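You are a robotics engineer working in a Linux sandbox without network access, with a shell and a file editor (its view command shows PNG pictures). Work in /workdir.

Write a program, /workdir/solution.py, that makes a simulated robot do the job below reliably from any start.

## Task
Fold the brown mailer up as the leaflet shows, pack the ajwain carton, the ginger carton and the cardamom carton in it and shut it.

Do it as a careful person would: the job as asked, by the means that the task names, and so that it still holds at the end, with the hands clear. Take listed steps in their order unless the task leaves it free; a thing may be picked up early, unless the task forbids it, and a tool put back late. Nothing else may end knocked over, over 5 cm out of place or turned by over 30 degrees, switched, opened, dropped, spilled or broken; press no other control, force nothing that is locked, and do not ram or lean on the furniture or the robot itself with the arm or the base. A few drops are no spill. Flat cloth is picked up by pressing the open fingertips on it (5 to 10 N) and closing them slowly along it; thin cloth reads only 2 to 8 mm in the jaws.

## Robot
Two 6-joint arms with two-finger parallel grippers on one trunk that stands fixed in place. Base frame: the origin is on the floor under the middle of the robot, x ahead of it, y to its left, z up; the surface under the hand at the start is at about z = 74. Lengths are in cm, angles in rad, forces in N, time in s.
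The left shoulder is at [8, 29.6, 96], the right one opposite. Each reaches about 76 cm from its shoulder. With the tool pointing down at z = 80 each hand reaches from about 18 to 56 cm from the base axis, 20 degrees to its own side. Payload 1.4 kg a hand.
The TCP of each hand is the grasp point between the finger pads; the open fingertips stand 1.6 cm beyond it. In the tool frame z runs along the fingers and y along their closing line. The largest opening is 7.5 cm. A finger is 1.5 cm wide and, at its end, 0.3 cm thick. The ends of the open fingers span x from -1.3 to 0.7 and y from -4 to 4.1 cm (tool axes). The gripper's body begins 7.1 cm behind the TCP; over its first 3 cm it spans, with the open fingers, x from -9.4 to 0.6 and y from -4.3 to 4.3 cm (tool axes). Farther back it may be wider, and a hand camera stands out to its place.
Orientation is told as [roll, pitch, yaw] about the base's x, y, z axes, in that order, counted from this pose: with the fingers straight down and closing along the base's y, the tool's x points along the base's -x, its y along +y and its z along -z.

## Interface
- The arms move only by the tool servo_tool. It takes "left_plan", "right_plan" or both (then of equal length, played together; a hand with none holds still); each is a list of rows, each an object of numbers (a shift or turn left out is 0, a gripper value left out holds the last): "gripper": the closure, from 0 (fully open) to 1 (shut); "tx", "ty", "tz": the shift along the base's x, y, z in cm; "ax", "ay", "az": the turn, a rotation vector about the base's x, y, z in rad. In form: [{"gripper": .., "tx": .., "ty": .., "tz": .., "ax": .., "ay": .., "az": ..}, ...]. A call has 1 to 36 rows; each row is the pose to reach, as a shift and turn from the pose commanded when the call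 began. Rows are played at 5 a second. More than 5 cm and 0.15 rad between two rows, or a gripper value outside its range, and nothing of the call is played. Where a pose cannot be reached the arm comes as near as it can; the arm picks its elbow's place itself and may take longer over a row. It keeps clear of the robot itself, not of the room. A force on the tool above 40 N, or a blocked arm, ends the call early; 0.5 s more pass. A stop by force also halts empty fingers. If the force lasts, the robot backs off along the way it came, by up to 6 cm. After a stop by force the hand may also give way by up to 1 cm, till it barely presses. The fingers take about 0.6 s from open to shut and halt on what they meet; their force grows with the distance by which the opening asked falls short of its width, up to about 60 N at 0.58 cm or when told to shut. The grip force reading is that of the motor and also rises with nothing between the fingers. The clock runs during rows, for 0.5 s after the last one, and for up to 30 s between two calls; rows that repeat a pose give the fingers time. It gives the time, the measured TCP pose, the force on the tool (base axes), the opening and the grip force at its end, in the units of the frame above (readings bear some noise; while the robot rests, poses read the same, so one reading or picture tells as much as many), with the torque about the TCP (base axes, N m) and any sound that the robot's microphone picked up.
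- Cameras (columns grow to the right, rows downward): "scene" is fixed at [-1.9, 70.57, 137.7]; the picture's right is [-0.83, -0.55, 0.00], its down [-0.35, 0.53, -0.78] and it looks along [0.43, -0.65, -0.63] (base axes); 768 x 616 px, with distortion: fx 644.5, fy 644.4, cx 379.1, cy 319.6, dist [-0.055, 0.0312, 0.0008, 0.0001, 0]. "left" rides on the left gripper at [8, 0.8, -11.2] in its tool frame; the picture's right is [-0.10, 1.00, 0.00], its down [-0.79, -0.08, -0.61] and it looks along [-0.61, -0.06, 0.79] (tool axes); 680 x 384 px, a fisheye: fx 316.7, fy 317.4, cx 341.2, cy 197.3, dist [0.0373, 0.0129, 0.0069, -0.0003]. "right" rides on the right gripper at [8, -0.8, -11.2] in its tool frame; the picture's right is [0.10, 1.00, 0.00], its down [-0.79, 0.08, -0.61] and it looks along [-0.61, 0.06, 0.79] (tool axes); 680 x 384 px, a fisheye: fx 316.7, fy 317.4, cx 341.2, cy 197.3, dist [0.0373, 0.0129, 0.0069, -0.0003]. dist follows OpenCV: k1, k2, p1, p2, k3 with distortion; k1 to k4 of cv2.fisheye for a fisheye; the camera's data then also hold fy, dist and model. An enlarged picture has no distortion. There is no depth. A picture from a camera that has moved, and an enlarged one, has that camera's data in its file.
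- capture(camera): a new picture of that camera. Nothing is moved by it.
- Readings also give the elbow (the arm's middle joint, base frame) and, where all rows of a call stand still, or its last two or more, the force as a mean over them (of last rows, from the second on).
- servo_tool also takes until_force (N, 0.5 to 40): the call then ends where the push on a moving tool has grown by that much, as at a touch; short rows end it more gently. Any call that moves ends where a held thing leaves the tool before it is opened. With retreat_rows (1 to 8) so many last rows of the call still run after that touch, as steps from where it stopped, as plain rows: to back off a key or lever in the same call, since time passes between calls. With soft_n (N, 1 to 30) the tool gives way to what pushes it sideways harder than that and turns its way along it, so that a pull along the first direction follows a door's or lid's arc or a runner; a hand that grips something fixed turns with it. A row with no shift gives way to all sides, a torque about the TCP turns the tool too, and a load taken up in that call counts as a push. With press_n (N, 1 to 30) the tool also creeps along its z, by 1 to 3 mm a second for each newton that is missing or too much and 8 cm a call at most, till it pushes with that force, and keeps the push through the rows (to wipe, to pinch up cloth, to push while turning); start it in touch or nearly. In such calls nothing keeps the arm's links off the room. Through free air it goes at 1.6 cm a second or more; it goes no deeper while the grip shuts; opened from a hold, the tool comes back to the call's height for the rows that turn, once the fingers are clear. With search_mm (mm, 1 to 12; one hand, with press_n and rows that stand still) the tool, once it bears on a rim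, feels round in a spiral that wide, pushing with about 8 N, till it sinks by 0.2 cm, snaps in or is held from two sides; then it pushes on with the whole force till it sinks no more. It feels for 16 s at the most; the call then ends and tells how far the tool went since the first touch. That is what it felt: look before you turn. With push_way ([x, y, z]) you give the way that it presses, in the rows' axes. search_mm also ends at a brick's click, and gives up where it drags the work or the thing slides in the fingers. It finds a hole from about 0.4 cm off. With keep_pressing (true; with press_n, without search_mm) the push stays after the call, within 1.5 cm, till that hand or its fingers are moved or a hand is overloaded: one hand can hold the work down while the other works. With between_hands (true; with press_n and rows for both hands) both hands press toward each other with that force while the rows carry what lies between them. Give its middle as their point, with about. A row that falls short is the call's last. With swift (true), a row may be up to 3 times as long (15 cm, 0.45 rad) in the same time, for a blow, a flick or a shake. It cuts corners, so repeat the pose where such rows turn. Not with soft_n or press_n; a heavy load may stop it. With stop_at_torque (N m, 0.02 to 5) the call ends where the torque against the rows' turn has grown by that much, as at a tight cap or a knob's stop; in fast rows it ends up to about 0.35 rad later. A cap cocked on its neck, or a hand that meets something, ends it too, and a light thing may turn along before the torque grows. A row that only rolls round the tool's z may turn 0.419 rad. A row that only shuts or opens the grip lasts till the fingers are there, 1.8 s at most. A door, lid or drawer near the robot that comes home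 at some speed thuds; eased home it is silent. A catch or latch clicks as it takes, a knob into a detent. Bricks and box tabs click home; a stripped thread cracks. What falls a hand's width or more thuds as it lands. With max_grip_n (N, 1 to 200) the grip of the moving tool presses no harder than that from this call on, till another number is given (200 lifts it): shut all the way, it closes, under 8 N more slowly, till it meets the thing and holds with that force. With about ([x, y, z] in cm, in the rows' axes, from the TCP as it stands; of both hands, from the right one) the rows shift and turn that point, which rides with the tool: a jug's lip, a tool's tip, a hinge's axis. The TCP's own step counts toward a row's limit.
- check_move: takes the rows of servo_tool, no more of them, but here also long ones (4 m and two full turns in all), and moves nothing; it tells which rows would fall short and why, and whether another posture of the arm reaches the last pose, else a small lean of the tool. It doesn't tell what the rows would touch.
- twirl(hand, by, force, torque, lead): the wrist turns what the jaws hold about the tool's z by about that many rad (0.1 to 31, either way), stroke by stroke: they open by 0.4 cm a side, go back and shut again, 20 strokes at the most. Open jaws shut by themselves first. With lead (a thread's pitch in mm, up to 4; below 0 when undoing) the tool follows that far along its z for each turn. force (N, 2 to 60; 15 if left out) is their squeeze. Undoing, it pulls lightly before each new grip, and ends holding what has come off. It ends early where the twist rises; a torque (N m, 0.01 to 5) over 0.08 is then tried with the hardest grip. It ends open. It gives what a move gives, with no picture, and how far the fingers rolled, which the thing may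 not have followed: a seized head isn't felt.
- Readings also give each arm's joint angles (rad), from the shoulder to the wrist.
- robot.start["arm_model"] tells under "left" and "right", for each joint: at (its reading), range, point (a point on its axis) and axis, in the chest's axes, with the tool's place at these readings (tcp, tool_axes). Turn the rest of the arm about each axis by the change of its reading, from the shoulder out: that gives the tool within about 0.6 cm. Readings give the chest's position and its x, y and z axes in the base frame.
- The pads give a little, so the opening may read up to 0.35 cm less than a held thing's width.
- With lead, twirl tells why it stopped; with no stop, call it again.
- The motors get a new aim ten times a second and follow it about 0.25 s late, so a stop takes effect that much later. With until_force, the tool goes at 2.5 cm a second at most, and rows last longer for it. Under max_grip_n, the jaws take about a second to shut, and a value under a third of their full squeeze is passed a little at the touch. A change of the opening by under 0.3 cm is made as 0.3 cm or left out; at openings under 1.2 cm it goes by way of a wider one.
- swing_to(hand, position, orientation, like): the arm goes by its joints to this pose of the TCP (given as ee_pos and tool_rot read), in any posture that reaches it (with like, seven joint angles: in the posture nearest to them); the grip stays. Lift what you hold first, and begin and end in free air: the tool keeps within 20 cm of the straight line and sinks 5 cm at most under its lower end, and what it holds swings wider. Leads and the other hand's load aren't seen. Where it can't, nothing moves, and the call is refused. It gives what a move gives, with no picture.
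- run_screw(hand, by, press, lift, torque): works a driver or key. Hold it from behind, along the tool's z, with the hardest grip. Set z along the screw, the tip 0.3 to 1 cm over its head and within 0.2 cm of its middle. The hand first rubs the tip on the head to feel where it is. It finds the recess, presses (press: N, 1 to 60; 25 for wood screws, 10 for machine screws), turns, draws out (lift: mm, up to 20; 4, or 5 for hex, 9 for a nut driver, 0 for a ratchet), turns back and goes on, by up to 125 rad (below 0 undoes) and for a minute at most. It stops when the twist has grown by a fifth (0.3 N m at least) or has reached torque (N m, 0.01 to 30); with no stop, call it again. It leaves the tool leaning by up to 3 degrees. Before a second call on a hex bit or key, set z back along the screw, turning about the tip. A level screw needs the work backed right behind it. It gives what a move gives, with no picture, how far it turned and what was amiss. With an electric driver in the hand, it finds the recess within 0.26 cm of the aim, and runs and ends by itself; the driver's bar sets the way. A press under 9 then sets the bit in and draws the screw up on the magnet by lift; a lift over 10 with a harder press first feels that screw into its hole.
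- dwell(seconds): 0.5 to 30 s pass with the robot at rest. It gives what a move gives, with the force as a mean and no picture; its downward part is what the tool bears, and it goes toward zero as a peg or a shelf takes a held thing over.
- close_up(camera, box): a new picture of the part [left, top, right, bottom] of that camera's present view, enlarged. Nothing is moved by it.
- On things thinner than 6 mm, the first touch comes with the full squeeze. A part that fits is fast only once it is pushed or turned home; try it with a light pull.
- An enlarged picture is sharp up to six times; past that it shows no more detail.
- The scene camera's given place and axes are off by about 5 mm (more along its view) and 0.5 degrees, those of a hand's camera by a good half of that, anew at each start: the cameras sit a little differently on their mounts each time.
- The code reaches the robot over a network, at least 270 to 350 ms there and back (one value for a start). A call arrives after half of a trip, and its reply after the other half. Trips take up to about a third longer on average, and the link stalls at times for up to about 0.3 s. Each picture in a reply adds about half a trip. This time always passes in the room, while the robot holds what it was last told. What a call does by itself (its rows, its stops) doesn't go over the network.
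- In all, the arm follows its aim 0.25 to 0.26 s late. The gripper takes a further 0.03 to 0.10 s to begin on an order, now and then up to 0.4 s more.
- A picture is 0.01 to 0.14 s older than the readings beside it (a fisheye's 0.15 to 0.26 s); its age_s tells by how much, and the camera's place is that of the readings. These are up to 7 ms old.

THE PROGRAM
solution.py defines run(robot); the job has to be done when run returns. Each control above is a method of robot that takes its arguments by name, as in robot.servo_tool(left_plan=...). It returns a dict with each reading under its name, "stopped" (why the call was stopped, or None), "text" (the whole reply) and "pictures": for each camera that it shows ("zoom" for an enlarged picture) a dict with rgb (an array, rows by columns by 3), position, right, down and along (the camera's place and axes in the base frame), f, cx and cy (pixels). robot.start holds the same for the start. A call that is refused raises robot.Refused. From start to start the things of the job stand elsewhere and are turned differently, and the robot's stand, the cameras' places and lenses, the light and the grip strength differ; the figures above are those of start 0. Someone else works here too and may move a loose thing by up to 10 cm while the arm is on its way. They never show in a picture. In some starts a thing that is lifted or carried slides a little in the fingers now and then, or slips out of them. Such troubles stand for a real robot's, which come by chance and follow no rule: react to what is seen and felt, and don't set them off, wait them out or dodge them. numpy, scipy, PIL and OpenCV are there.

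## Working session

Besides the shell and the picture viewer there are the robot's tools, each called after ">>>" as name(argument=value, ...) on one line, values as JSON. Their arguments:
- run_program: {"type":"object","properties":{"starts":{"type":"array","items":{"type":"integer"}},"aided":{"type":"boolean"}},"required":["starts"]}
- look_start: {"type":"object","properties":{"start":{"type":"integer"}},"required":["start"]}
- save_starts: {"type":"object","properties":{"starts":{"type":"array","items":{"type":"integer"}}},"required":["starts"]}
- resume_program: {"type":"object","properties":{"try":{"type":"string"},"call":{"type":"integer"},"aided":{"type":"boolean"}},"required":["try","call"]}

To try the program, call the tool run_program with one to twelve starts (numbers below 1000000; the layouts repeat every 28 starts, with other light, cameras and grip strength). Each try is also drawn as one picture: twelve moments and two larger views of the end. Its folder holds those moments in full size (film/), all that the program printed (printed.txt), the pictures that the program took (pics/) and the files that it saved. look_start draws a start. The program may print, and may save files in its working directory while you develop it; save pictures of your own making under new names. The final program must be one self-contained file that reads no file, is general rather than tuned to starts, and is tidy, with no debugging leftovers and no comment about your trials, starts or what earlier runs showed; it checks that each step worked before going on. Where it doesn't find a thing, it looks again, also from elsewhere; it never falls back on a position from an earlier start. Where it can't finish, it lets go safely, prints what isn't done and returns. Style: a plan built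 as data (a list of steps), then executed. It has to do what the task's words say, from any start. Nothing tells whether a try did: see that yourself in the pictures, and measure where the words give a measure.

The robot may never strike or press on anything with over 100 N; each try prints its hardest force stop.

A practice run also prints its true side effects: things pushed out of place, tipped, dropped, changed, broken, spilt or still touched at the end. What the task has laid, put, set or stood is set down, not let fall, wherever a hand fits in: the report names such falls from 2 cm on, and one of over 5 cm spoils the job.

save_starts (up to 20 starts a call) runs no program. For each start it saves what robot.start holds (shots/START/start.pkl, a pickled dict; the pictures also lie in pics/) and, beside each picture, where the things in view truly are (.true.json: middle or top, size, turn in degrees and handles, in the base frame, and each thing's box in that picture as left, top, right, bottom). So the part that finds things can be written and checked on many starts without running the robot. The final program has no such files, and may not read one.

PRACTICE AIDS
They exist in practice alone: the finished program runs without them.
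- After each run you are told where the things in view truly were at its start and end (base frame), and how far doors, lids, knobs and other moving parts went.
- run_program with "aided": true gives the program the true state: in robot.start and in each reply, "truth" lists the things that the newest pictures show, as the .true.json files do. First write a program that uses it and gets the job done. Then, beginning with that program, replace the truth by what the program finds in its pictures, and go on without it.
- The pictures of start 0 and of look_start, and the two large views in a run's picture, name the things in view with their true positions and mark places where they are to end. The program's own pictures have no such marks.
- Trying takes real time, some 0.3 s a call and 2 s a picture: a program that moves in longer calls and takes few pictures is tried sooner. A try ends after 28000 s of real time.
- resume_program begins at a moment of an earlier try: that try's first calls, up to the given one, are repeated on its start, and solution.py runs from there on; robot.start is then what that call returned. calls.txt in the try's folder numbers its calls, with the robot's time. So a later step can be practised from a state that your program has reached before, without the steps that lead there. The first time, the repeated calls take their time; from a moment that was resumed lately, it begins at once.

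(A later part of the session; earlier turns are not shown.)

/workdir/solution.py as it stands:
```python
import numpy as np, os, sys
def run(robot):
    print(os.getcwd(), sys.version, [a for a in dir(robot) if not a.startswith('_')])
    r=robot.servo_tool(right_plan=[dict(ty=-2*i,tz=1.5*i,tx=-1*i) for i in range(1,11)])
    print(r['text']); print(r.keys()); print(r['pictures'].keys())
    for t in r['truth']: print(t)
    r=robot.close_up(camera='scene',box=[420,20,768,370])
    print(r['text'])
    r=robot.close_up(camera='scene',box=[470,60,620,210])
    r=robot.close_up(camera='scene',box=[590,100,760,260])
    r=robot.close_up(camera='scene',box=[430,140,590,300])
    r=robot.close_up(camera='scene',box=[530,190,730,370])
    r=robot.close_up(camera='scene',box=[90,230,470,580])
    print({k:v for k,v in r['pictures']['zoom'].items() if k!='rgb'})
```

View /workdir/tmp/a.jpg

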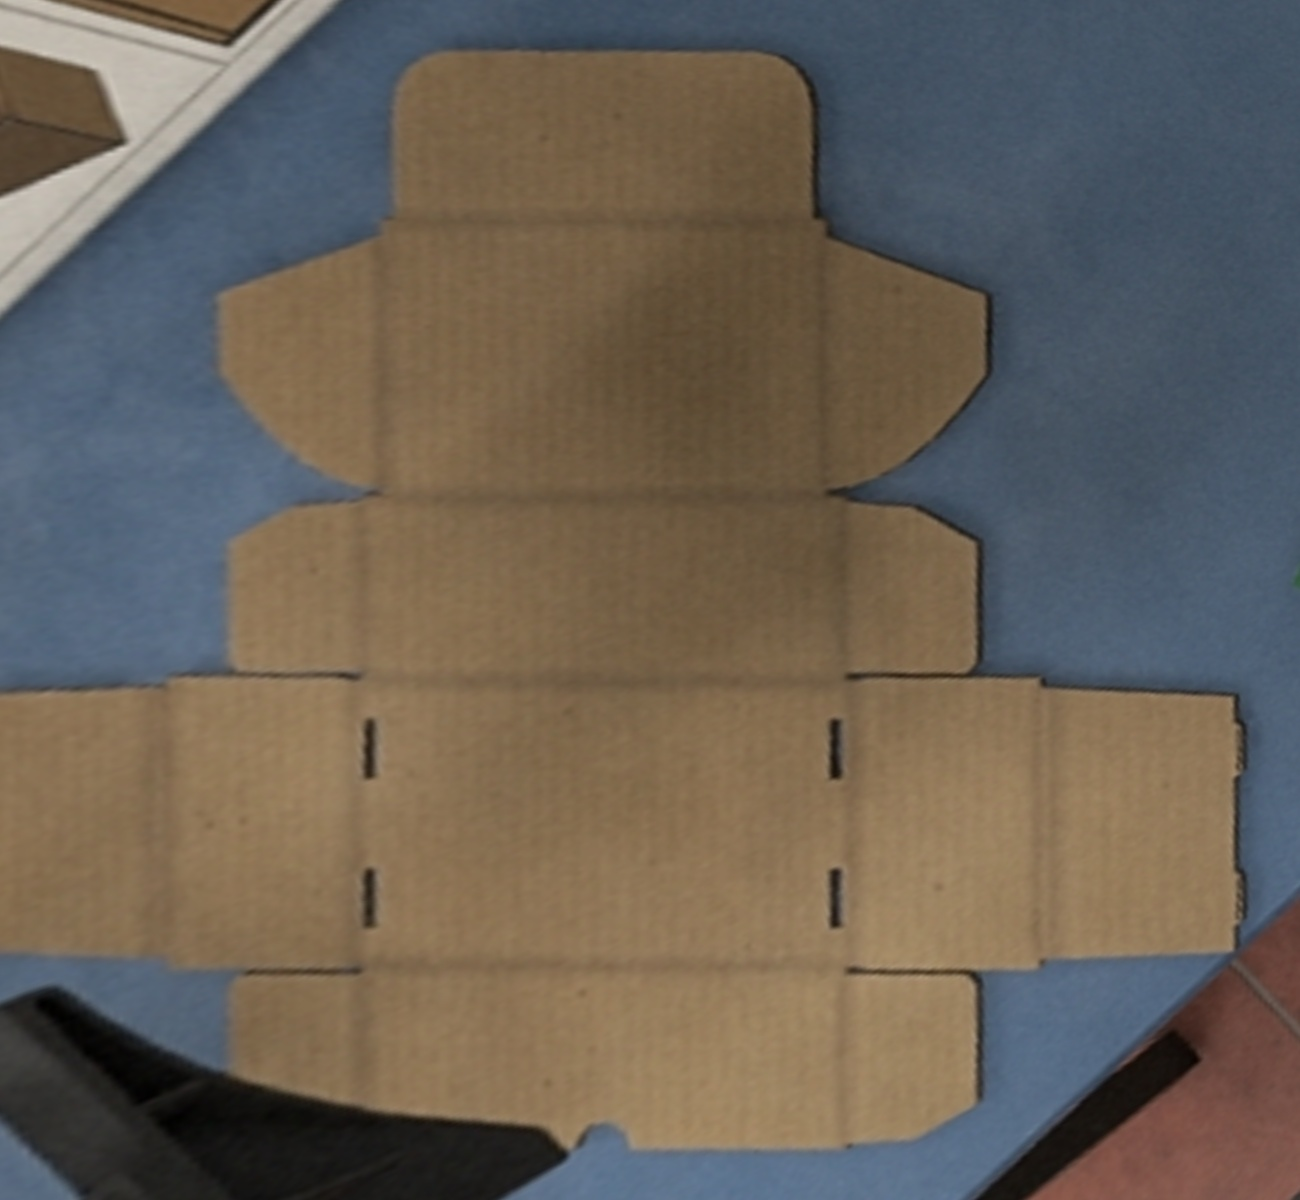

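```bash
cd /workdir; pip list 2>/dev/null | head -40; which gcc g++ cc; mkdir -p src exp; cat > src/base.py <<'E'
import time
import numpy as np
import cv2
from scipy.spatial.transform import Rotation as Rot

R0 = np.diag([-1.0, 1.0, -1.0])
HANDS = ('left', 'right')
def vec(*a): return np.array(a, float)
def unit(v):
    v = np.asarray(v, float); return v / np.linalg.norm(v)
def turn(v): return cv2.Rodrigues(np.asarray(v, float).reshape(3, 1))[0]
def rotvec(R): return Rot.from_matrix(R).as_rotvec()
def rpy(r, p, y): return Rot.from_euler('xyz', [r, p, y]).as_matrix() @ R0
def frame(z, x):
    z = unit(z); x = np.asarray(x, float); x = unit(x - z * (x @ z))
    return np.column_stack([x, np.cross(z, x), z])

class Chain:
    J = [0, 1, 3, 4, 5, 6]
    def __init__(self, m, chest=(0, 0, 96.0)):
        J = self.J
        self.q0 = np.array(m['at'])[J]
        self.lim = np.array(m['range'])[J]
        self.pt = np.array(m['point'])[J] + chest
        self.ax = np.array([unit(m['axis'][j]) for j in J])
        self.tcp = np.array(m['tcp']) + chest
        self.R = Rot.from_matrix(np.array(m['tool_axes']).T).as_matrix()
    def fk(self, q, full=False):
        R, t = np.eye(3), np.zeros(3)
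        pts, axs = [], []
        for p, a, d in zip(self.pt, self.ax, q - self.q0):
            pts.append(R @ p + t); axs.append(R @ a)
            Q = turn(a * d)
            t = t + R @ (p - Q @ p); R = R @ Q
        out = R @ self.tcp + t, R @ self.R
        return out + (np.array(pts), np.array(axs)) if full else out
    def jac(self, q):
        p, R, pts, axs = self.fk(q, True)
        return p, R, np.vstack([np.cross(axs, p - pts).T, axs.T])
    def ik(self, p, R, q, n=40):
        q = np.array(q, float); W = vec(1, 1, 1, 20, 20, 20)
        for _ in range(n):
            a, B, Jm = self.jac(q)
            e = np.r_[p - a, rotvec(R @ B.T)] * W
            if e @ e < 1e-4: break
            Jm = Jm * W[:, None]
            dq = np.linalg.solve(Jm.T @ Jm + 1.0 * np.eye(6), Jm.T @ e)
            q = np.clip(q + dq * min(1, 0.4 / np.abs(dq).max()), self.lim[:, 0], self.lim[:, 1])
        return q, float(np.linalg.norm(e))

class Bot:
    def __init__(self, robot):
        self.robot = robot
        self.last = robot.start
        self.chain = {h: Chain(robot.start['arm_model'][h]) for h in HANDS} if 'arm_model' in robot.start else None
        self.cmd = {h: self.pose(h) for h in HANDS}
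        self.grip = {h: 1 - self.last[h + '_width'] / 7.5 for h in HANDS}
    def pose(self, h): return vec(*self.last[h + '_ee_pos']), rpy(*self.last[h + '_tool_rot'])
    def q(self, h): return np.array(self.last[h + '_joint angles'])[Chain.J]
    def force(self, h): return vec(*self.last[h + '_contact_force'])
    def move(self, step=2.5, astep=0.12, hold=0, kw={}, **paths):
        """paths: hand -> list of (p, R[, grip])"""
        n = max(len(v) for v in paths.values())
        cur = {h: self.cmd[h] + (self.grip[h],) for h in paths}
        seq = {h: [] for h in paths}
        for i in range(n):
            nxt = {}
            for h, v in paths.items():
                w = v[min(i, len(v) - 1)]
                nxt[h] = (np.asarray(w[0], float), w[1], w[2] if len(w) > 2 else cur[h][2])
            k = max(max(np.linalg.norm(nxt[h][0] - cur[h][0]) / step, np.linalg.norm(rotvec(nxt[h][1] @ cur[h][1].T)) / astep) for h in paths)
            k = max(1, int(np.ceil(k - 1e-6)))
            for h in paths:
                a, b = cur[h], nxt[h]; rv = rotvec(b[1] @ a[1].T)
                seq[h] += [(a[0] + (b[0] - a[0]) * j / k, turn(rv * j / k) @ a[1], a[2] + (b[2] - a[2]) * j / k) for j in range(1, k + 1)]
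            cur = nxt
        for h in paths: seq[h] += [seq[h][-1]] * hold
        for i in range(0, len(seq[h]), 36):
            args = dict(kw)
            for h in paths:
                p0, Rr = self.cmd[h]; rows = []
                for p, R, g in seq[h][i:i + 36]:
                    d, a = p - p0, rotvec(R @ Rr.T)
                    rows.append(dict(tx=float(d[0]), ty=float(d[1]), tz=float(d[2]), ax=float(a[0]), ay=float(a[1]), az=float(a[2]), gripper=float(np.clip(g, 0, 1))))
                args[h + '_plan'] = rows
            self.last = r = self.robot.servo_tool(**args)
            short = [k for k in r if 'out of reach' in k]
            for h in paths:
                w = seq[h][i:i + 36][-1]
                self.cmd[h] = w[:2]; self.grip[h] = w[2]
            if r['stopped'] or short:
                print('STOP', r['stopped'], [(k, r[k]) for k in short])
                for h in paths: self.cmd[h] = self.pose(h)
                return False
        return True
    def show(self, tag=''):
        o = f"{tag} t={self.last['time']}"
        for h in HANDS:
            p, R = self.pose(h)
            o += f" | {h[0]} p{np.round(p,2)} e{np.round(p-self.cmd[h][0],2)} r{np.round(np.degrees(rotvec(R@self.cmd[h][1].T)),1)} F{self.force(h)} w{self.last[h+'_width']}"
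        print(o)

def project(c, P):
    d = np.asarray(P, float) - c['position']
    x, y, z = d @ c['right'], d @ c['down'], d @ c['along']
    if c.get('model') == 'fisheye':
        r = np.hypot(x, y) + 1e-9; t = np.arctan2(r, z); k = c['dist']; s = t * t
        g = t * (1 + s * (k[0] + s * (k[1] + s * (k[2] + s * k[3])))) / r
        a, b = x * g, y * g
    else:
        a, b = x / z, y / z
        if c.get('model') == 'radial':
            k1, k2, p1, p2, k3 = c['dist']; r = a * a + b * b; g = 1 + k1 * r + k2 * r * r + k3 * r ** 3
            a, b = a * g + 2 * p1 * a * b + p2 * (r + 2 * a * a), b * g + p1 * (r + 2 * b * b) + 2 * p2 * a * b
    return np.stack([a * c['f'] + c['cx'], b * c.get('fy', c['f']) + c['cy']], -1)

def zoom(b, P, rad):
    c = b.robot.start['pictures']['scene'] if not hasattr(b, 'scene') else b.scene
    u = project(c, P); s = rad * c['f'] / np.linalg.norm(P - c['position'])
    box = [max(0, u[0] - s), max(0, u[1] - s), min(768, u[0] + s), min(616, u[1] + s)]
    return b.robot.close_up(camera='scene', box=[int(x) for x in box])
E
cat > exp/e1.py <<'E'
def run(robot):
    b=Bot(robot); t0=time.time()
    cam=robot.start['pictures']['scene']['position']
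    b.move(right=[(vec(30,-35,95),rpy(0,0,0))],left=[(vec(32,30,92),rpy(0,0,0))]); b.show('a')
    P=vec(38,32,88)
    for yaw,g in [(-0.1,0),(1.45,0),(-1.6,0),(-1.6,1),(1.45,1),(-0.1,1)]:
        b.move(left=[(P,rpy(0,0,yaw),g)],hold=2); b.show('b'); 
        r=zoom(b,P+vec(0,0,8),14)
        r=robot.capture(camera='left')
    print('real',time.time()-t0)
    for d in [(5,0,0),(0,0,0),(0,5,0),(0,0,0),(0,0,5),(0,0,0),(0,0,-5),(0,0,0),(0,0,0.3),(0,0,0.6),(0,0,0.9),(0,0,1.2),(0,0,1.5),(0.3,0,1.5),(0.6,0,1.5),(0.9,0,1.5),(0.9,0.3,1.5),(0.9,0.6,1.5),(0.9,0.9,1.5)]:
        b.move(left=[(P+d,rpy(0,0,0))]); b.show(str(d))
    print('real',time.time()-t0)
    P=vec(34,27,79)
    b.move(left=[(P,rpy(0,0,0))]); b.show('above')
    for z in np.arange(77,71.9,-0.5):
        b.move(left=[(vec(34,27,z),rpy(0,0,0))],hold=2); b.show(str(z))
    print(b.last['text'])
    r=zoom(b,vec(34,27,76),5)
    for z in np.arange(73,78,1):
        b.move(left=[(vec(34,27,z),rpy(0,0,0))],hold=2); b.show(str(z))
    print('real',time.time()-t0)
E
cat src/base.py exp/e1.py > solution.py
```

```text
which: no gcc in (/usr/local/sbin:/usr/local/bin:/usr/sbin:/usr/bin:/sbin:/bin)
which: no g++ in (/usr/local/sbin:/usr/local/bin:/usr/sbin:/usr/bin:/sbin:/bin)
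which: no cc in (/usr/local/sbin:/usr/local/bin:/usr/sbin:/usr/bin:/sbin:/bin)
```

>>> run_program(starts=[10], aided=true)

```text
start 10: the program ran to its end; ended at 79 s after 56 calls; force stops 0; side effects: none; picture: runs/004_start10/film.png
truly, at the start (base frame, cm): brown mailer middle [39.7, -3.9, 74.1], turned -90.0 degrees; ajwain carton middle [54.0, 22.6, 74.8], turned 70.0 degrees; brown mailer inside top [40.1, -3.9, 74.3], turned -90.0 degrees; ginger carton middle [53.2, 43.0, 74.8], turned -74.0 degrees; cardamom carton middle [31.2, -36.4, 74.8], turned -90.0 degrees; brown mailer right front ear middle [30.6, -15.9, 74.1], turned to -0.0 degrees (shut 90.0, open 0.0); brown mailer front wall middle [30.4, -3.9, 74.1], turned to -0.0 degrees (shut 90.0, open 0.0); brown mailer right outer wall middle [39.8, -17.4, 74.1], turned to -0.0 degrees (shut 90.0, open 0.0); brown mailer right wall top middle [39.8, -21.4, 74.1], turned to 0.0 degrees (shut 90.0, open 0.0); brown mailer left front ear middle [30.4, 8.1, 74.1], turned to -0.0 degrees (shut 90.0, open 0.0); brown mailer right inner wall middle [39.8, -25.3, 74.1], turned to 0.0 degrees (shut 90.0, open 0.0); brown mailer left inner wall middle [39.6, 17.5, 74.1], turned to 0.0 degrees (shut 90.0, open 0.0); brown mailer left wall top middle [39.6, 13.6, 74.1], turned to 0.0 degrees (shut 90.0, open 0.0); brown mailer right back ear middle [48.9, -15.8, 74.1], turned to 0.0 degrees (shut 90.0, open 0.0); brown mailer back wall middle [49.0, -3.8, 74.1], turned to -0.0 degrees (shut 90.0, open 0.0); brown mailer left outer wall middle [39.6, 9.6, 74.1], turned to -0.0 degrees (shut 90.0, open 0.0)
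truly, at the end (base frame, cm): brown mailer middle [39.7, -3.9, 74.1], turned -90.0 degrees; ajwain carton middle [54.0, 22.6, 74.8], turned 70.0 degrees; brown mailer inside top [40.1, -3.9, 74.3], turned -90.0 degrees; ginger carton middle [53.2, 43.0, 74.8], turned -74.0 degrees; cardamom carton middle [31.2, -36.4, 74.8], turned -90.0 degrees; brown mailer left inner wall middle [39.6, 17.5, 74.1], turned to 0.0 degrees (shut 90.0, open 0.0); brown mailer left wall top middle [39.6, 13.6, 74.1], turned to 0.0 degrees (shut 90.0, open 0.0); brown mailer left outer wall middle [39.6, 9.6, 74.1], turned to -0.0 degrees (shut 90.0, open 0.0); brown mailer left front ear middle [30.4, 8.1, 74.1], turned to -0.0 degrees (shut 90.0, open 0.0); brown mailer left back ear middle [48.8, 8.2, 74.1], turned to 0.0 degrees (shut 90.0, open 0.0); brown mailer right inner wall middle [39.8, -25.3, 74.1], turned to 0.0 degrees (shut 90.0, open 0.0); brown mailer right wall top middle [39.8, -21.4, 74.1], turned to 0.0 degrees (shut 90.0, open 0.0); brown mailer right front ear middle [30.6, -15.9, 74.1], turned to -0.0 degrees (shut 90.0, open 0.0); brown mailer right outer wall middle [39.8, -17.4, 74.1], turned to -0.0 degrees (shut 90.0, open 0.0); brown mailer left lid wing middle [58.0, 7.7, 74.1], turned to 0.0 degrees (shut 90.0, open 0.0); brown mailer front wall middle [30.4, -3.9, 74.1], turned to -0.0 degrees (shut 90.0, open 0.0)
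truly, parts that move: brown mailer right front ear turns from 90 (shut) to 0 (open) degrees: -0 at the start, -0 to -0 on the way, -0 at the end; brown mailer front wall turns from 90 (shut) to 0 (open) degrees: -0 at the start, -0 to -0 on the way, -0 at the end; brown mailer right outer wall turns from 90 (shut) to 0 (open) degrees: -0 at the start, -0 to -0 on the way, -0 at the end; brown mailer right wall top turns from 90 (shut) to 0 (open) degrees: 0 at the start, 0 to 0 on the way, 0 at the end; brown mailer left front ear turns from 90 (shut) to 0 (open) degrees: -0 at the start, -0 to -0 on the way, -0 at the end; brown mailer right inner wall turns from 90 (shut) to 0 (open) degrees: 0 at the start, 0 to 0 on the way, 0 at the end; brown mailer left inner wall turns from 90 (shut) to 0 (open) degrees: 0 at the start, 0 to 0 on the way, 0 at the end; brown mailer left wall top turns from 90 (shut) to 0 (open) degrees: 0 at the start, 0 to 0 on the way, 0 at the end
2] e[0.24 0.02 1.82] r[-0.4 -0.5 -0.1] F[-2.8 -0.5 14.2] w0.0 | r p[ 30.02 -34.88  94.92] e[ 0.02  0.12 -0.08] r[ 0.1  0.2 -0.3] F[0.9 0.3 0.1] w7.49
73.0 t=68.4 | l p[34.24 27.02 75.23] e[0.24 0.02 2.23] r[-0.4 -0.4 -0.1] F[-2.3  0.9 16.8] w0.0 | r p[ 30.02 -34.88  94.92] e[ 0.02  0.12 -0.08] r[ 0.1  0.2 -0.3] F[0.3 0.8 0.3] w7.49
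72.5 t=69.8 | l p[34.25 27.04 75.18] e[0.25 0.04 2.68] r[-0.3 -0.1 -0.1] F[-2.9  1.  21.3] w0.0 | r p[ 30.02 -34.88  94.92] e[ 0.02  0.12 -0.08] r[ 0.1  0.2 -0.3] F[0.8 0.5 0.5] w7.49
72.0 t=71.2 | l p[34.24 26.99 75.15] e[ 0.24 -0.01  3.15] r[-0.3  0.4 -0.1] F[-2.2  1.  25.1] w0.0 | r p[ 30.02 -34.88  94.92] e[ 0.02  0.12 -0.08] r[ 0.1  0.2 -0.3] F[ 0.6  1.2 -0.2] w7.49
time: 71.2
left_ee_pos: [34.24, 26.99, 75.15]
left_tool_rot: [-0.005, 0.007, -0.002]
left_contact_force: [-2.2, 1.0, 25.1]
left_mean force: [-2.44, 0.85, 25.2]
left_moment: [0.0, -0.06, -0.02]
left_width: 0.0
left_finger_force: 36.9
left_joint angles: [0.089, 0.576, 0.0, 2.087, 0.485, 1.566, 0.087]
left_elbow: [22.3, 28.51, 118.11]
right_ee_pos: [30.02, -34.88, 94.92]
right_tool_rot: [0.002, 0.004, -0.005]
right_contact_force: [0.6, 1.2, -0.2]
right_mean force: [0.89, 0.37, 0.43]
right_moment: [-0.03, 0.04, -0.02]
right_width: 7.49
right_finger_force: 0.0
right_joint angles: [-0.171, 0.073, 0.0, 1.873, 1.199, 1.571, -0.166]
right_elbow: [9.91, -30.72, 122.31]
left joints allow a turn about the tool's z of: [2.269, -2.094]
chest position: [-0.04, -0.02, 96.0]
chest axes: [[1.0, 0.0, 0.0003], [0.0, 1.0, 0.0002], [-0.0003, -0.0002, 1.0]]
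73 t=73.1 | l p[34.26 27.01 75.24] e[0.26 0.01 2.24] r[-0.3  0.4 -0.1] F[ 2.1  0.8 17.5] w0.0 | r p[ 30.02 -34.88  94.92] e[ 0.02  0.12 -0.08] r[ 0.1  0.2 -0.3] F[0.5 0.1 0.7] w7.49
74 t=74.5 | l p[34.26 26.99 75.35] e[ 0.26 -0.01  1.35] r[-0.4  0.  -0.1] F[ 3.1  0.7 11.2] w0.0 | r p[ 30.01 -34.88  94.92] e[ 0.01  0.12 -0.08] r[ 0.1  0.2 -0.3] F[ 0.5 -0.1 -0.5] w7.49
75 t=75.9 | l p[34.27 27.04 75.43] e[0.27 0.04 0.43] r[-0.4  0.  -0.1] F[3.8 0.4 3.8] w0.0 | r p[ 30.01 -34.88  94.92] e[ 0.01  0.12 -0.08] r[ 0.1  0.2 -0.3] F[ 0.7 -0.3 -0.5] w7.49
76 t=77.4 | l p[33.93 27.03 75.71] e[-0.07  0.03 -0.29] r[-0.3  0.3 -0.1] F[ 2.5  0.1 -1.6] w0.0 | r p[ 30.01 -34.88  94.92] e[ 0.01  0.12 -0.08] r[ 0.1  0.2 -0.3] F[0.6 0.3 0.3] w7.49
77 t=78.8 | l p[33.85 27.06 76.6 ] e[-0.15  0.06 -0.4 ] r[-0.3  0.3 -0.1] F[ 1.   0.6 -2.1] w0.0 | r p[ 30.01 -34.88  94.92] e[ 0.01  0.12 -0.08] r[ 0.1  0.2 -0.3] F[1.2 0.1 0.7] w7.49
real 59.59722304344177
```

```bash
cd /workdir; d=$(ls -d runs/* | tail -1); echo $d; cut -c1-125 $d/printed.txt | sed 's/| r p.*//'
```

```text
runs/004_start10
a t=2.7 | l p[32.11 30.04 92.35] e[0.11 0.04 0.35] r[ 0.3 -0.4  0. ] F[0.2 0.  2. ] w7.49 
b t=4.5 | l p[37.84 31.94 88.27] e[-0.16 -0.06  0.27] r[ 0.1 -0.1  0.2] F[-2.7  0.3  0.6] w7.49 
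b t=9.3 | l p[37.92 31.9  87.79] e[-0.08 -0.1  -0.21] r[-0.   0.6 -0.6] F[ 2.7 -0.1  0.8] w7.49 
b t=16.7 | l p[37.93 32.   87.74] e[-0.07  0.   -0.26] r[-0.1  0.6  0.5] F[ 2.1 -0.8 -0.7] w7.49 
b t=19.4 | l p[37.92 32.01 87.74] e[-0.08  0.01 -0.26] r[-0.1  0.6  0.3] F[2.5 0.5 0.9] w0.0 
b t=26.8 | l p[37.9  31.94 87.78] e[-0.1  -0.06 -0.22] r[-0.1  0.8 -0.7] F[ 3.4 -0.3 -0.6] w0.0 
b t=31.6 | l p[37.96 32.05 88.05] e[-0.04  0.05  0.05] r[-0.1 -0.2  0.6] F[-0.2  0.  -0.1] w0.0 
real 29.04888939857483
(5, 0, 0) t=33.7 | l p[42.96 31.99 88.16] e[-0.04 -0.01  0.16] r[-0.1 -0.7 -0.3] F[-5.7  0.9 -0.5] w0.0 
(0, 0, 0) t=35.0 | l p[37.97 31.85 87.74] e[-0.03 -0.15 -0.26] r[-0.2  0.6 -0.1] F[ 3.1  0.7 -0.1] w0.0 
(0, 5, 0) t=36.2 | l p[37.98 36.91 88.03] e[-0.02 -0.09  0.03] r[ 0.2 -0.5  0.2] F[-3.  -0.9 -0.3] w0.0 
(0, 0, 0) t=37.5 | l p[37.88 32.12 87.65] e[-0.12  0.12 -0.35] r[-0.2  0.7 -0.3] F[2.6 0.4 0.7] w0.0 
(0, 0, 5) t=38.7 | l p[37.93 32.17 92.43] e[-0.07  0.17 -0.57] r[-0.2  0.7 -0.2] F[ 0.1  0.1 -1.5] w0.0 
(0, 0, 0) t=39.9 | l p[38.24 32.12 88.49] e[0.24 0.12 0.49] r[-0.1 -0.8 -0.2] F[3.2 0.  2.6] w0.0 
(0, 0, -5) t=41.1 | l p[38.14 32.12 83.45] e[0.14 0.12 0.45] r[-0.1 -0.8 -0.3] F[-0.1  0.1  1.5] w0.0 
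(0, 0, 0) t=42.3 | l p[37.82 32.08 87.47] e[-0.18  0.08 -0.53] r[-0.2  0.6 -0.2] F[ 0.   0.3 -1.3] w0.0 
(0, 0, 0.3) t=43.4 | l p[37.79 32.09 87.68] e[-0.21  0.09 -0.62] r[-0.2  0.8 -0.2] F[-0.6  0.2 -1.8] w0.0 
(0, 0, 0.6) t=44.4 | l p[37.73 32.1  88.  ] e[-0.27  0.1  -0.6 ] r[-0.2  0.8 -0.2] F[ 0.   0.  -1.7] w0.0 
(0, 0, 0.9) t=45.4 | l p[37.74 32.1  88.34] e[-0.26  0.1  -0.56] r[-0.2  0.8 -0.2] F[ 0.6  0.3 -1.5] w0.0 
(0, 0, 1.2) t=46.4 | l p[37.73 32.09 88.69] e[-0.27  0.09 -0.51] r[-0.2  0.8 -0.1] F[ 1.5  0.5 -2.8] w0.0 
(0, 0, 1.5) t=47.5 | l p[37.73 32.07 88.92] e[-0.27  0.07 -0.58] r[-0.2  0.8 -0.2] F[ 0.2 -0.3 -2.1] w0.0 
(0.3, 0, 1.5) t=48.5 | l p[38.09 32.04 89.23] e[-0.21  0.04 -0.27] r[-0.2  0.3 -0.2] F[-4.5 -0.2 -0.6] w0.0 
(0.6, 0, 1.5) t=49.5 | l p[38.45 32.07 89.51] e[-0.15  0.07  0.01] r[-0.1 -0.4 -0.2] F[-4.2  0.7 -0.6] w0.0 
(0.9, 0, 1.5) t=50.5 | l p[38.78 32.15 89.64] e[-0.12  0.15  0.14] r[-0.1 -0.4 -0.1] F[-6.6 -0.8 -1.2] w0.0 
(0.9, 0.3, 1.5) t=51.5 | l p[38.8  32.24 89.59] e[-0.1  -0.06  0.09] r[-0.1 -0.4 -0. ] F[-4.1 -1.1 -1.6] w0.0 
(0.9, 0.6, 1.5) t=52.6 | l p[38.82 32.44 89.64] e[-0.08 -0.16  0.14] r[-0.1 -0.5 -0. ] F[-4.6 -1.  -1.3] w0.0 
(0.9, 0.9, 1.5) t=53.6 | l p[38.87 32.78 89.63] e[-0.03 -0.12  0.13] r[-0.1 -0.5  0.1] F[-3.2  0.  -0.6] w0.0 
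real 41.652313470840454
above t=55.6 | l p[34.17 27.13 79.3 ] e[0.17 0.13 0.3 ] r[-0.4 -0.6 -0.1] F[0.5 0.5 2.1] w0.0 
77.0 t=57.0 | l p[34.13 27.07 77.28] e[0.13 0.07 0.28] r[-0.4 -0.5 -0.1] F[ 1.  -0.5  0.8] w0.0 
76.5 t=58.4 | l p[34.12 27.09 76.73] e[0.12 0.09 0.23] r[-0.4 -0.4 -0.1] F[ 0.1 -0.2  1.5] w0.0 
76.0 t=59.9 | l p[34.21 27.06 76.29] e[0.21 0.06 0.29] r[-0.4 -0.5 -0.1] F[-1.3  1.1  2.1] w0.0 
75.5 t=61.3 | l p[34.2  26.99 75.86] e[ 0.2  -0.01  0.36] r[-0.4 -0.5 -0.2] F[0.3 0.6 1.8] w0.0 
75.0 t=62.7 | l p[34.22 26.99 75.44] e[ 0.22 -0.01  0.44] r[-0.4 -0.5 -0.2] F[-0.2  0.4  3.2] w0.0 
74.5 t=64.1 | l p[34.23 27.01 75.41] e[0.23 0.01 0.91] r[-0.4 -0.5 -0.1] F[-0.6  1.3  6. ] w0.0 
74.0 t=65.5 | l p[34.24 27.   75.37] e[0.24 0.   1.37] r[-0.4 -0.5 -0.1] F[-1.1  0.7 10. ] w0.0 
73.5 t=67.0 | l p[34.24 27.02 75.32] e[0.24 0.02 1.82] r[-0.4 -0.5 -0.1] F[-2.8 -0.5 14.2] w0.0 
73.0 t=68.4 | l p[34.24 27.02 75.23] e[0.24 0.02 2.23] r[-0.4 -0.4 -0.1] F[-2.3  0.9 16.8] w0.0 
72.5 t=69.8 | l p[34.25 27.04 75.18] e[0.25 0.04 2.68] r[-0.3 -0.1 -0.1] F[-2.9  1.  21.3] w0.0 
72.0 t=71.2 | l p[34.24 26.99 75.15] e[ 0.24 -0.01  3.15] r[-0.3  0.4 -0.1] F[-2.2  1.  25.1] w0.0 
time: 71.2
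left_ee_pos: [34.24, 26.99, 75.15]
left_tool_rot: [-0.005, 0.007, -0.002]
left_contact_force: [-2.2, 1.0, 25.1]
left_mean force: [-2.44, 0.85, 25.2]
left_moment: [0.0, -0.06, -0.02]
left_width: 0.0
left_finger_force: 36.9
left_joint angles: [0.089, 0.576, 0.0, 2.087, 0.485, 1.566, 0.087]
left_elbow: [22.3, 28.51, 118.11]
right_ee_pos: [30.02, -34.88, 94.92]
right_tool_rot: [0.002, 0.004, -0.005]
right_contact_force: [0.6, 1.2, -0.2]
right_mean force: [0.89, 0.37, 0.43]
right_moment: [-0.03, 0.04, -0.02]
right_width: 7.49
right_finger_force: 0.0
right_joint angles: [-0.171, 0.073, 0.0, 1.873, 1.199, 1.571, -0.166]
right_elbow: [9.91, -30.72, 122.31]
left joints allow a turn about the tool's z of: [2.269, -2.094]
chest position: [-0.04, -0.02, 96.0]
chest axes: [[1.0, 0.0, 0.0003], [0.0, 1.0, 0.0002], [-0.0003, -0.0002, 1.0]]
73 t=73.1 | l p[34.26 27.01 75.24] e[0.26 0.01 2.24] r[-0.3  0.4 -0.1] F[ 2.1  0.8 17.5] w0.0 
74 t=74.5 | l p[34.26 26.99 75.35] e[ 0.26 -0.01  1.35] r[-0.4  0.  -0.1] F[ 3.1  0.7 11.2] w0.0 
75 t=75.9 | l p[34.27 27.04 75.43] e[0.27 0.04 0.43] r[-0.4  0.  -0.1] F[3.8 0.4 3.8] w0.0 
76 t=77.4 | l p[33.93 27.03 75.71] e[-0.07  0.03 -0.29] r[-0.3  0.3 -0.1] F[ 2.5  0.1 -1.6] w0.0 
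77 t=78.8 | l p[33.85 27.06 76.6 ] e[-0.15  0.06 -0.4 ] r[-0.3  0.3 -0.1] F[ 1.   0.6 -2.1] w0.0 
real 59.59722304344177
```

```bash
cd /workdir; ls runs runs/004_start10/pics; python3 -c "
import cv2,glob,numpy as np
f=sorted(glob.glob('runs/004_start10/pics/*zoom*.png'))
print([cv2.imread(x).shape for x in f])
ims=[cv2.resize(cv2.imread(x),(600,600)) for x in f[:6]]
cv2.imwrite('tmp/a.jpg',np.vstack([np.hstack(ims[:3]),np.hstack(ims[3:])]))
"
```

```text
runs:
003_start1
004_start10

runs/004_start10/pics:
000_left.json
000_left.png
000_right.json
000_right.png
000_scene.json
000_scene.png
003_zoom.json
003_zoom.png
004_left.json
004_left.png
007_zoom.json
007_zoom.png
008_left.json
008_left.png
011_zoom.json
011_zoom.png
012_left.json
012_left.png
014_zoom.json
014_zoom.png
015_left.json
015_left.png
018_zoom.json
018_zoom.png
019_left.json
019_left.png
021_zoom.json
021_zoom.png
023_left.json
023_left.png
062_zoom.json
062_zoom.png
[(614, 768, 3), (614, 768, 3), (614, 768, 3), (614, 768, 3), (614, 768, 3), (614, 768, 3), (614, 768, 3)]
```

View /workdir/tmp/a.jpg

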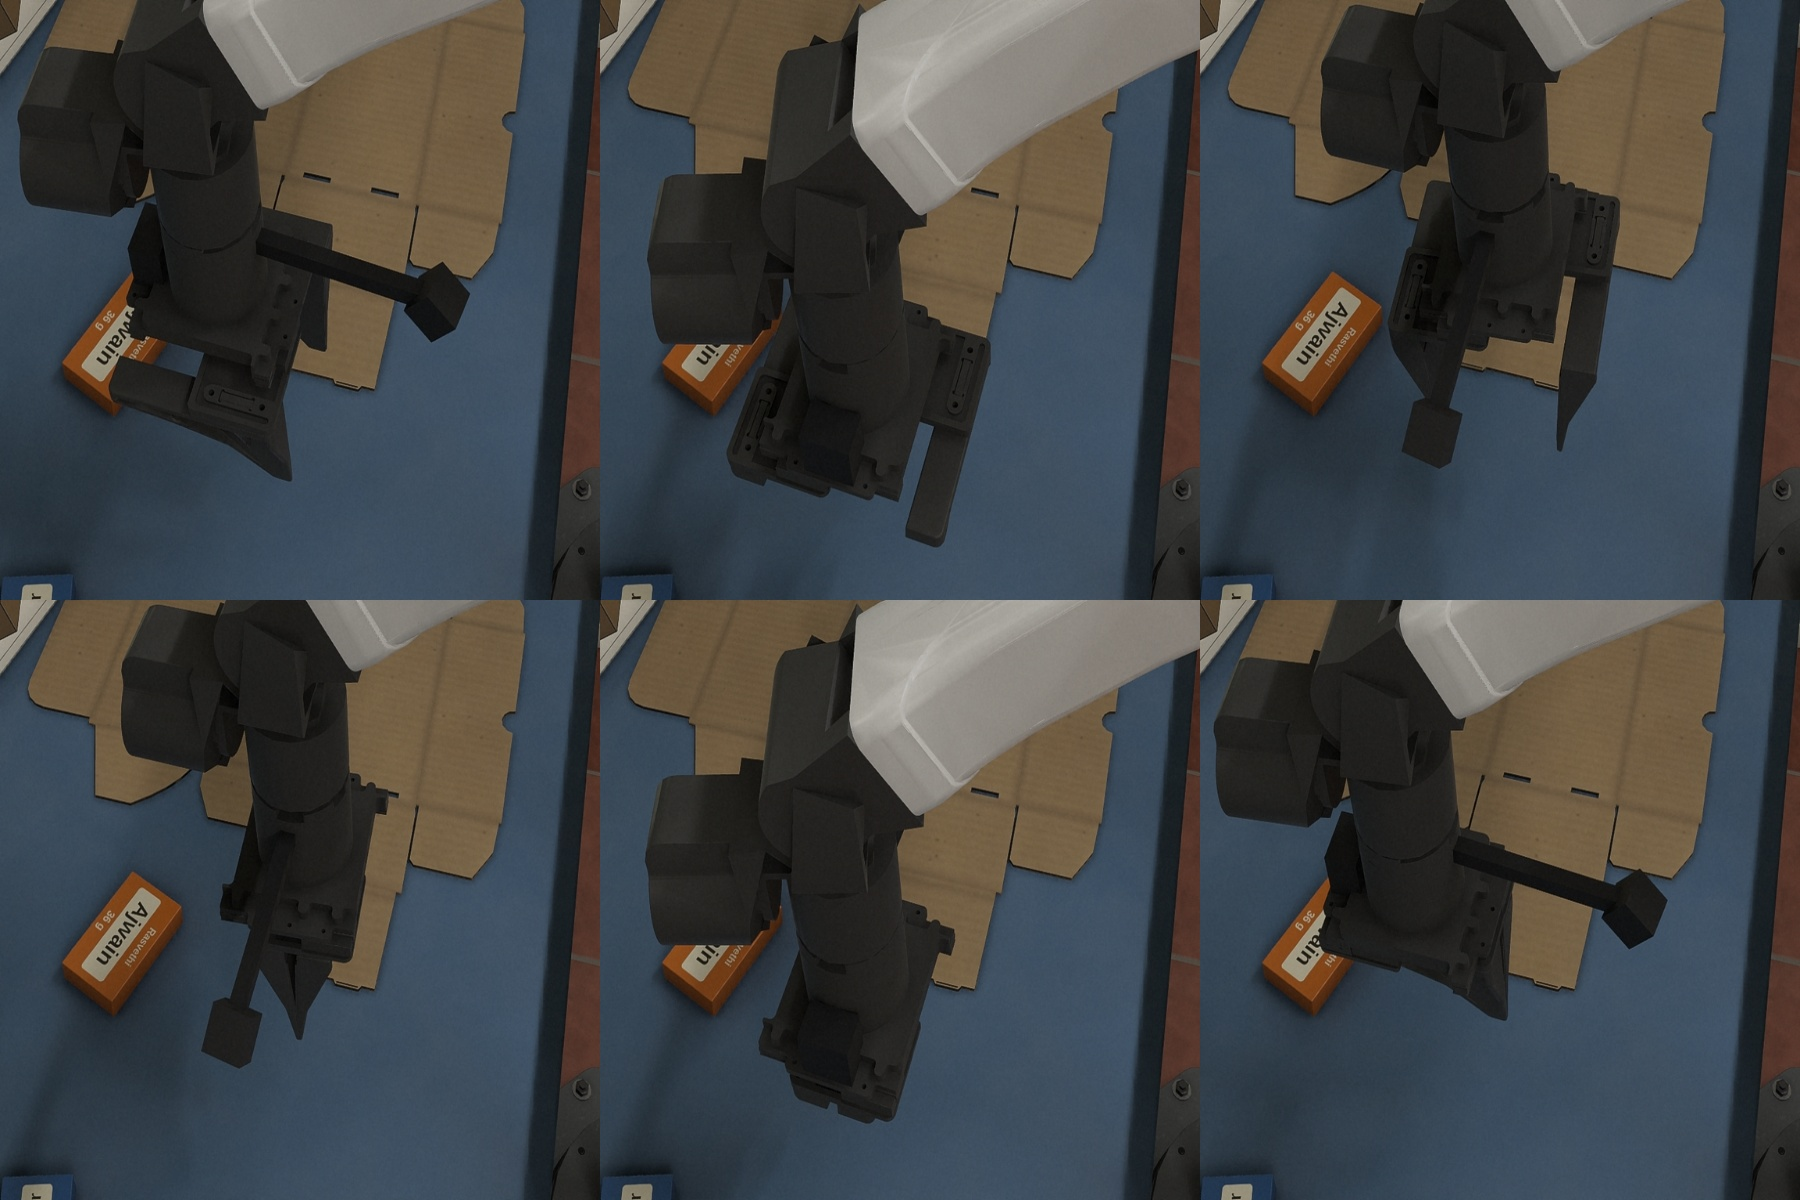

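```bash
cd /workdir; cat > exp/e2.py <<'E'
import pickle
def run(robot):
    b=Bot(robot); t0=time.time()
    cam=robot.start['pictures']['scene']['position']
    b.move(right=[(vec(30,-35,95),rpy(0,0,0))],left=[(vec(36,30,97),rpy(0,0,0))]); b.show('a')
    P=vec(52,30,100); ray=unit(P-cam)
    z=unit(vec(1,0,0)-ray*ray[0]); log=[]
    side=np.cross(ray,z)
    for x,g in [(ray,0),(ray,1),(side,1),(side,0),(-side,0),(-side,1)]:
        R=frame(z,x); print(b.chain['left'].ik(P,R,b.q('left')))
        if x is side or x is ray: pass
        else: b.move(left=[(P,frame(z,ray),g)]) if g==0 else None
        b.move(left=[(P,R,g)],hold=2); b.show('b'); 
        r=zoom(b,P-z*7,12); log.append((b.pose('left'),r['pictures']['zoom']))
    pickle.dump(log,open('g.pkl','wb'))
E
cat src/base.py exp/e2.py > solution.py
```

```text
(no output)
```

>>> run_program(starts=[10])

```text
start 10: the program ran to its end; ended at 20 s after 14 calls; force stops 0; side effects: none; picture: runs/005_start10/film.png
truly, at the start (base frame, cm): brown mailer middle [39.7, -3.9, 74.1], turned -90.0 degrees; ajwain carton middle [54.0, 22.6, 74.8], turned 70.0 degrees; brown mailer inside top [40.1, -3.9, 74.3], turned -90.0 degrees; ginger carton middle [53.2, 43.0, 74.8], turned -74.0 degrees; cardamom carton middle [31.2, -36.4, 74.8], turned -90.0 degrees; brown mailer right front ear middle [30.6, -15.9, 74.1], turned to -0.0 degrees (shut 90.0, open 0.0); brown mailer front wall middle [30.4, -3.9, 74.1], turned to -0.0 degrees (shut 90.0, open 0.0); brown mailer right outer wall middle [39.8, -17.4, 74.1], turned to -0.0 degrees (shut 90.0, open 0.0); brown mailer right wall top middle [39.8, -21.4, 74.1], turned to 0.0 degrees (shut 90.0, open 0.0); brown mailer left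 front ear middle [30.4, 8.1, 74.1], turned to -0.0 degrees (shut 90.0, open 0.0); brown mailer right inner wall middle [39.8, -25.3, 74.1], turned to 0.0 degrees (shut 90.0, open 0.0); brown mailer left inner wall middle [39.6, 17.5, 74.1], turned to 0.0 degrees (shut 90.0, open 0.0); brown mailer left wall top middle [39.6, 13.6, 74.1], turned to 0.0 degrees (shut 90.0, open 0.0); brown mailer right back ear middle [48.9, -15.8, 74.1], turned to 0.0 degrees (shut 90.0, open 0.0); brown mailer back wall middle [49.0, -3.8, 74.1], turned to -0.0 degrees (shut 90.0, open 0.0); brown mailer left outer wall middle [39.6, 9.6, 74.1], turned to -0.0 degrees (shut 90.0, open 0.0)
truly, at the end (base frame, cm): brown mailer middle [39.7, -3.9, 74.1], turned -90.0 degrees; ajwain carton middle [54.0, 22.6, 74.8], turned 70.0 degrees; brown mailer inside top [40.1, -3.9, 74.3], turned -90.0 degrees; ginger carton middle [53.2, 43.0, 74.8], turned -74.0 degrees; cardamom carton middle [31.2, -36.4, 74.8], turned -90.0 degrees; brown mailer right inner wall middle [39.8, -25.3, 74.1], turned to 0.0 degrees (shut 90.0, open 0.0); brown mailer right wall top middle [39.8, -21.4, 74.1], turned to 0.0 degrees (shut 90.0, open 0.0); brown mailer right front ear middle [30.6, -15.9, 74.1], turned to -0.0 degrees (shut 90.0, open 0.0); brown mailer right outer wall middle [39.8, -17.4, 74.1], turned to -0.0 degrees (shut 90.0, open 0.0); brown mailer left inner wall middle [39.6, 17.5, 74.1], turned to 0.0 degrees (shut 90.0, open 0.0); brown mailer left wall top middle [39.6, 13.6, 74.1], turned to 0.0 degrees (shut 90.0, open 0.0); brown mailer left back ear middle [48.8, 8.2, 74.1], turned to 0.0 degrees (shut 90.0, open 0.0); brown mailer right back ear middle [48.9, -15.8, 74.1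], turned to 0.0 degrees (shut 90.0, open 0.0); brown mailer left lid wing middle [58.0, 7.7, 74.1], turned to 0.0 degrees (shut 90.0, open 0.0); brown mailer left outer wall middle [39.6, 9.6, 74.1], turned to -0.0 degrees (shut 90.0, open 0.0); brown mailer front wall middle [30.4, -3.9, 74.1], turned to -0.0 degrees (shut 90.0, open 0.0)
truly, parts that move: brown mailer right front ear turns from 90 (shut) to 0 (open) degrees: -0 at the start, -0 to -0 on the way, -0 at the end; brown mailer front wall turns from 90 (shut) to 0 (open) degrees: -0 at the start, -0 to -0 on the way, -0 at the end; brown mailer right outer wall turns from 90 (shut) to 0 (open) degrees: -0 at the start, -0 to -0 on the way, -0 at the end; brown mailer right wall top turns from 90 (shut) to 0 (open) degrees: 0 at the start, 0 to 0 on the way, 0 at the end; brown mailer left front ear turns from 90 (shut) to 0 (open) degrees: -0 at the start, -0 to -0 on the way, -0 at the end; brown mailer right inner wall turns from 90 (shut) to 0 (open) degrees: 0 at the start, 0 to 0 on the way, 0 at the end; brown mailer left inner wall turns from 90 (shut) to 0 (open) degrees: 0 at the start, 0 to 0 on the way, 0 at the end; brown mailer left wall top turns from 90 (shut) to 0 (open) degrees: 0 at the start, 0 to 0 on the way, 0 at the end
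98 -34.82  94.95] e[-0.02  0.18 -0.05] r[ 0.   0.7 -0.1] F[0.  0.3 0.2] w7.49
(array([ 0.02977416,  0.39005018,  2.61040861, -1.53589   ,  1.80930204,
        0.64313653]), 5.103196167251725)
STOP None [('left hand out of reach, approached as far as the arm can', 'row 1 (row 1: joint 4 at its end (1 is at the shoulder); short by 0.6 cm and 0.087 rad)')]
b t=8.9 | l p[51.42 30.08 99.92] e[0. 0. 0.] r[0. 0. 0.] F[-1.6  0.3  0.9] w0.0 | r p[ 29.98 -34.82  94.95] e[-0.02  0.18 -0.05] r[ 0.   0.7 -0.1] F[0.1 1.4 0.8] w7.49
(array([-0.02469868,  0.70094225,  2.65579477, -1.53589   ,  1.71259175,
        2.05949   ]), 17.47582804135851)
STOP None [('left hand out of reach, approached as far as the arm can', 'row 2 (row 2: joint 4 at its end (1 is at the shoulder); short by 0.2 cm and 0.122 rad)')]
b t=10.6 | l p[ 51.49  29.86 100.19] e[0. 0. 0.] r[0. 0. 0.] F[-0.7  0.6 -2.5] w0.0 | r p[ 29.99 -34.83  94.95] e[-0.01  0.17 -0.05] r[ 0.   0.7 -0.1] F[-0.5  0.7  0.6] w7.49
(array([-0.02469868,  0.70094225,  2.65579477, -1.53589   ,  1.71259175,
        2.05949   ]), 17.475828041370573)
STOP None [('left hand out of reach, approached as far as the arm can', 'row 2 (row 2: joint 4 at its end (1 is at the shoulder); short by 0.2 cm and 0.122 rad)')]
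b t=12.9 | l p[ 51.64  29.84 100.57] e[0. 0. 0.] r[0. 0. 0.] F[-1.5 -0.7  0. ] w1.21 | r p[ 29.99 -34.83  94.95] e[-0.01  0.17 -0.05] r[ 0.   0.7 -0.2] F[0.6 0.3 0.6] w7.49
(array([ 0.22370142,  0.46525493,  2.51351823, -1.53589   ,  1.99594512,
       -0.98355214]), 4.612221522927554)
STOP None [('left hand out of reach, approached as far as the arm can', 'row 1 (row 1: joint 4 at its end (1 is at the shoulder); short by 0.4 cm and 0.052 rad)')]
STOP None [('left hand out of reach, approached as far as the arm can', 'row 11 (row 11: joint 4 at its end (1 is at the shoulder); short by 0.3 cm and 0.122 rad)')]
b t=17.9 | l p[ 52.07  30.12 100.45] e[0. 0. 0.] r[0. 0. 0.] F[-0.6  0.4 -0.4] w7.49 | r p[ 29.99 -34.84  94.95] e[-0.01  0.16 -0.05] r[ 0.   0.7 -0.2] F[1.  0.3 0.5] w7.49
(array([ 0.22370142,  0.46525493,  2.51351823, -1.53589   ,  1.99594512,
       -0.98355214]), 4.612221522927442)
STOP None [('left hand out of reach, approached as far as the arm can', 'row 2 (row 2: joint 4 at its end (1 is at the shoulder); short by 0.3 cm and 0.122 rad)')]
b t=19.6 | l p[ 52.14  30.08 100.67] e[0. 0. 0.] r[0. 0. 0.] F[-0.4 -0.3 -0.4] w4.52 | r p[ 29.99 -34.84  94.95] e[-0.01  0.16 -0.05] r[ 0.   0.7 -0.2] F[ 0.6 -0.4 -0.1] w7.49
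```

```bash
cd /workdir; d=$(ls -d runs/* | tail -1); cat > tmp/g.py <<E
import sys; sys.path.insert(0,'src')
from base import *
import pickle
L=pickle.load(open('$d/g.pkl','rb')); ims=[]
for i,((p,R),c) in enumerate(L):
    ax=1 if i<2 else 0
    a,z=np.meshgrid(np.arange(-11,11,0.035),np.arange(-17,4,0.035))
    P=p+a[...,None]*R[:,ax]+z[...,None]*R[:,2]
    u=project(c,P).astype('f4'); im=cv2.remap(c['rgb'][...,::-1].copy(),u[...,0],u[...,1],1)
    im=(255*(im/255.)**0.55).astype('u1')
    for k in range(-10,11,2):
        x=int((k+11)/0.035); cv2.line(im,(x,0),(x,600),(0,255,255) if k==0 else (0,170,0),1) if k%2==0 else 0; cv2.putText(im,str(k),(x+2,12),0,0.4,(0,0,255))
    for k in range(-16,4,2):
        y=int((k+17)/0.035); cv2.line(im,(0,y),(700,y),(0,255,255) if k==0 else (0,170,0),1); cv2.putText(im,str(k),(2,y-2),0,0.4,(0,0,255))
    ims.append(im)
cv2.imwrite('tmp/a.jpg',np.vstack([np.hstack(ims[:3]),np.hstack(ims[3:])]))
E
python3 tmp/g.py
```

```text
(no output)
```

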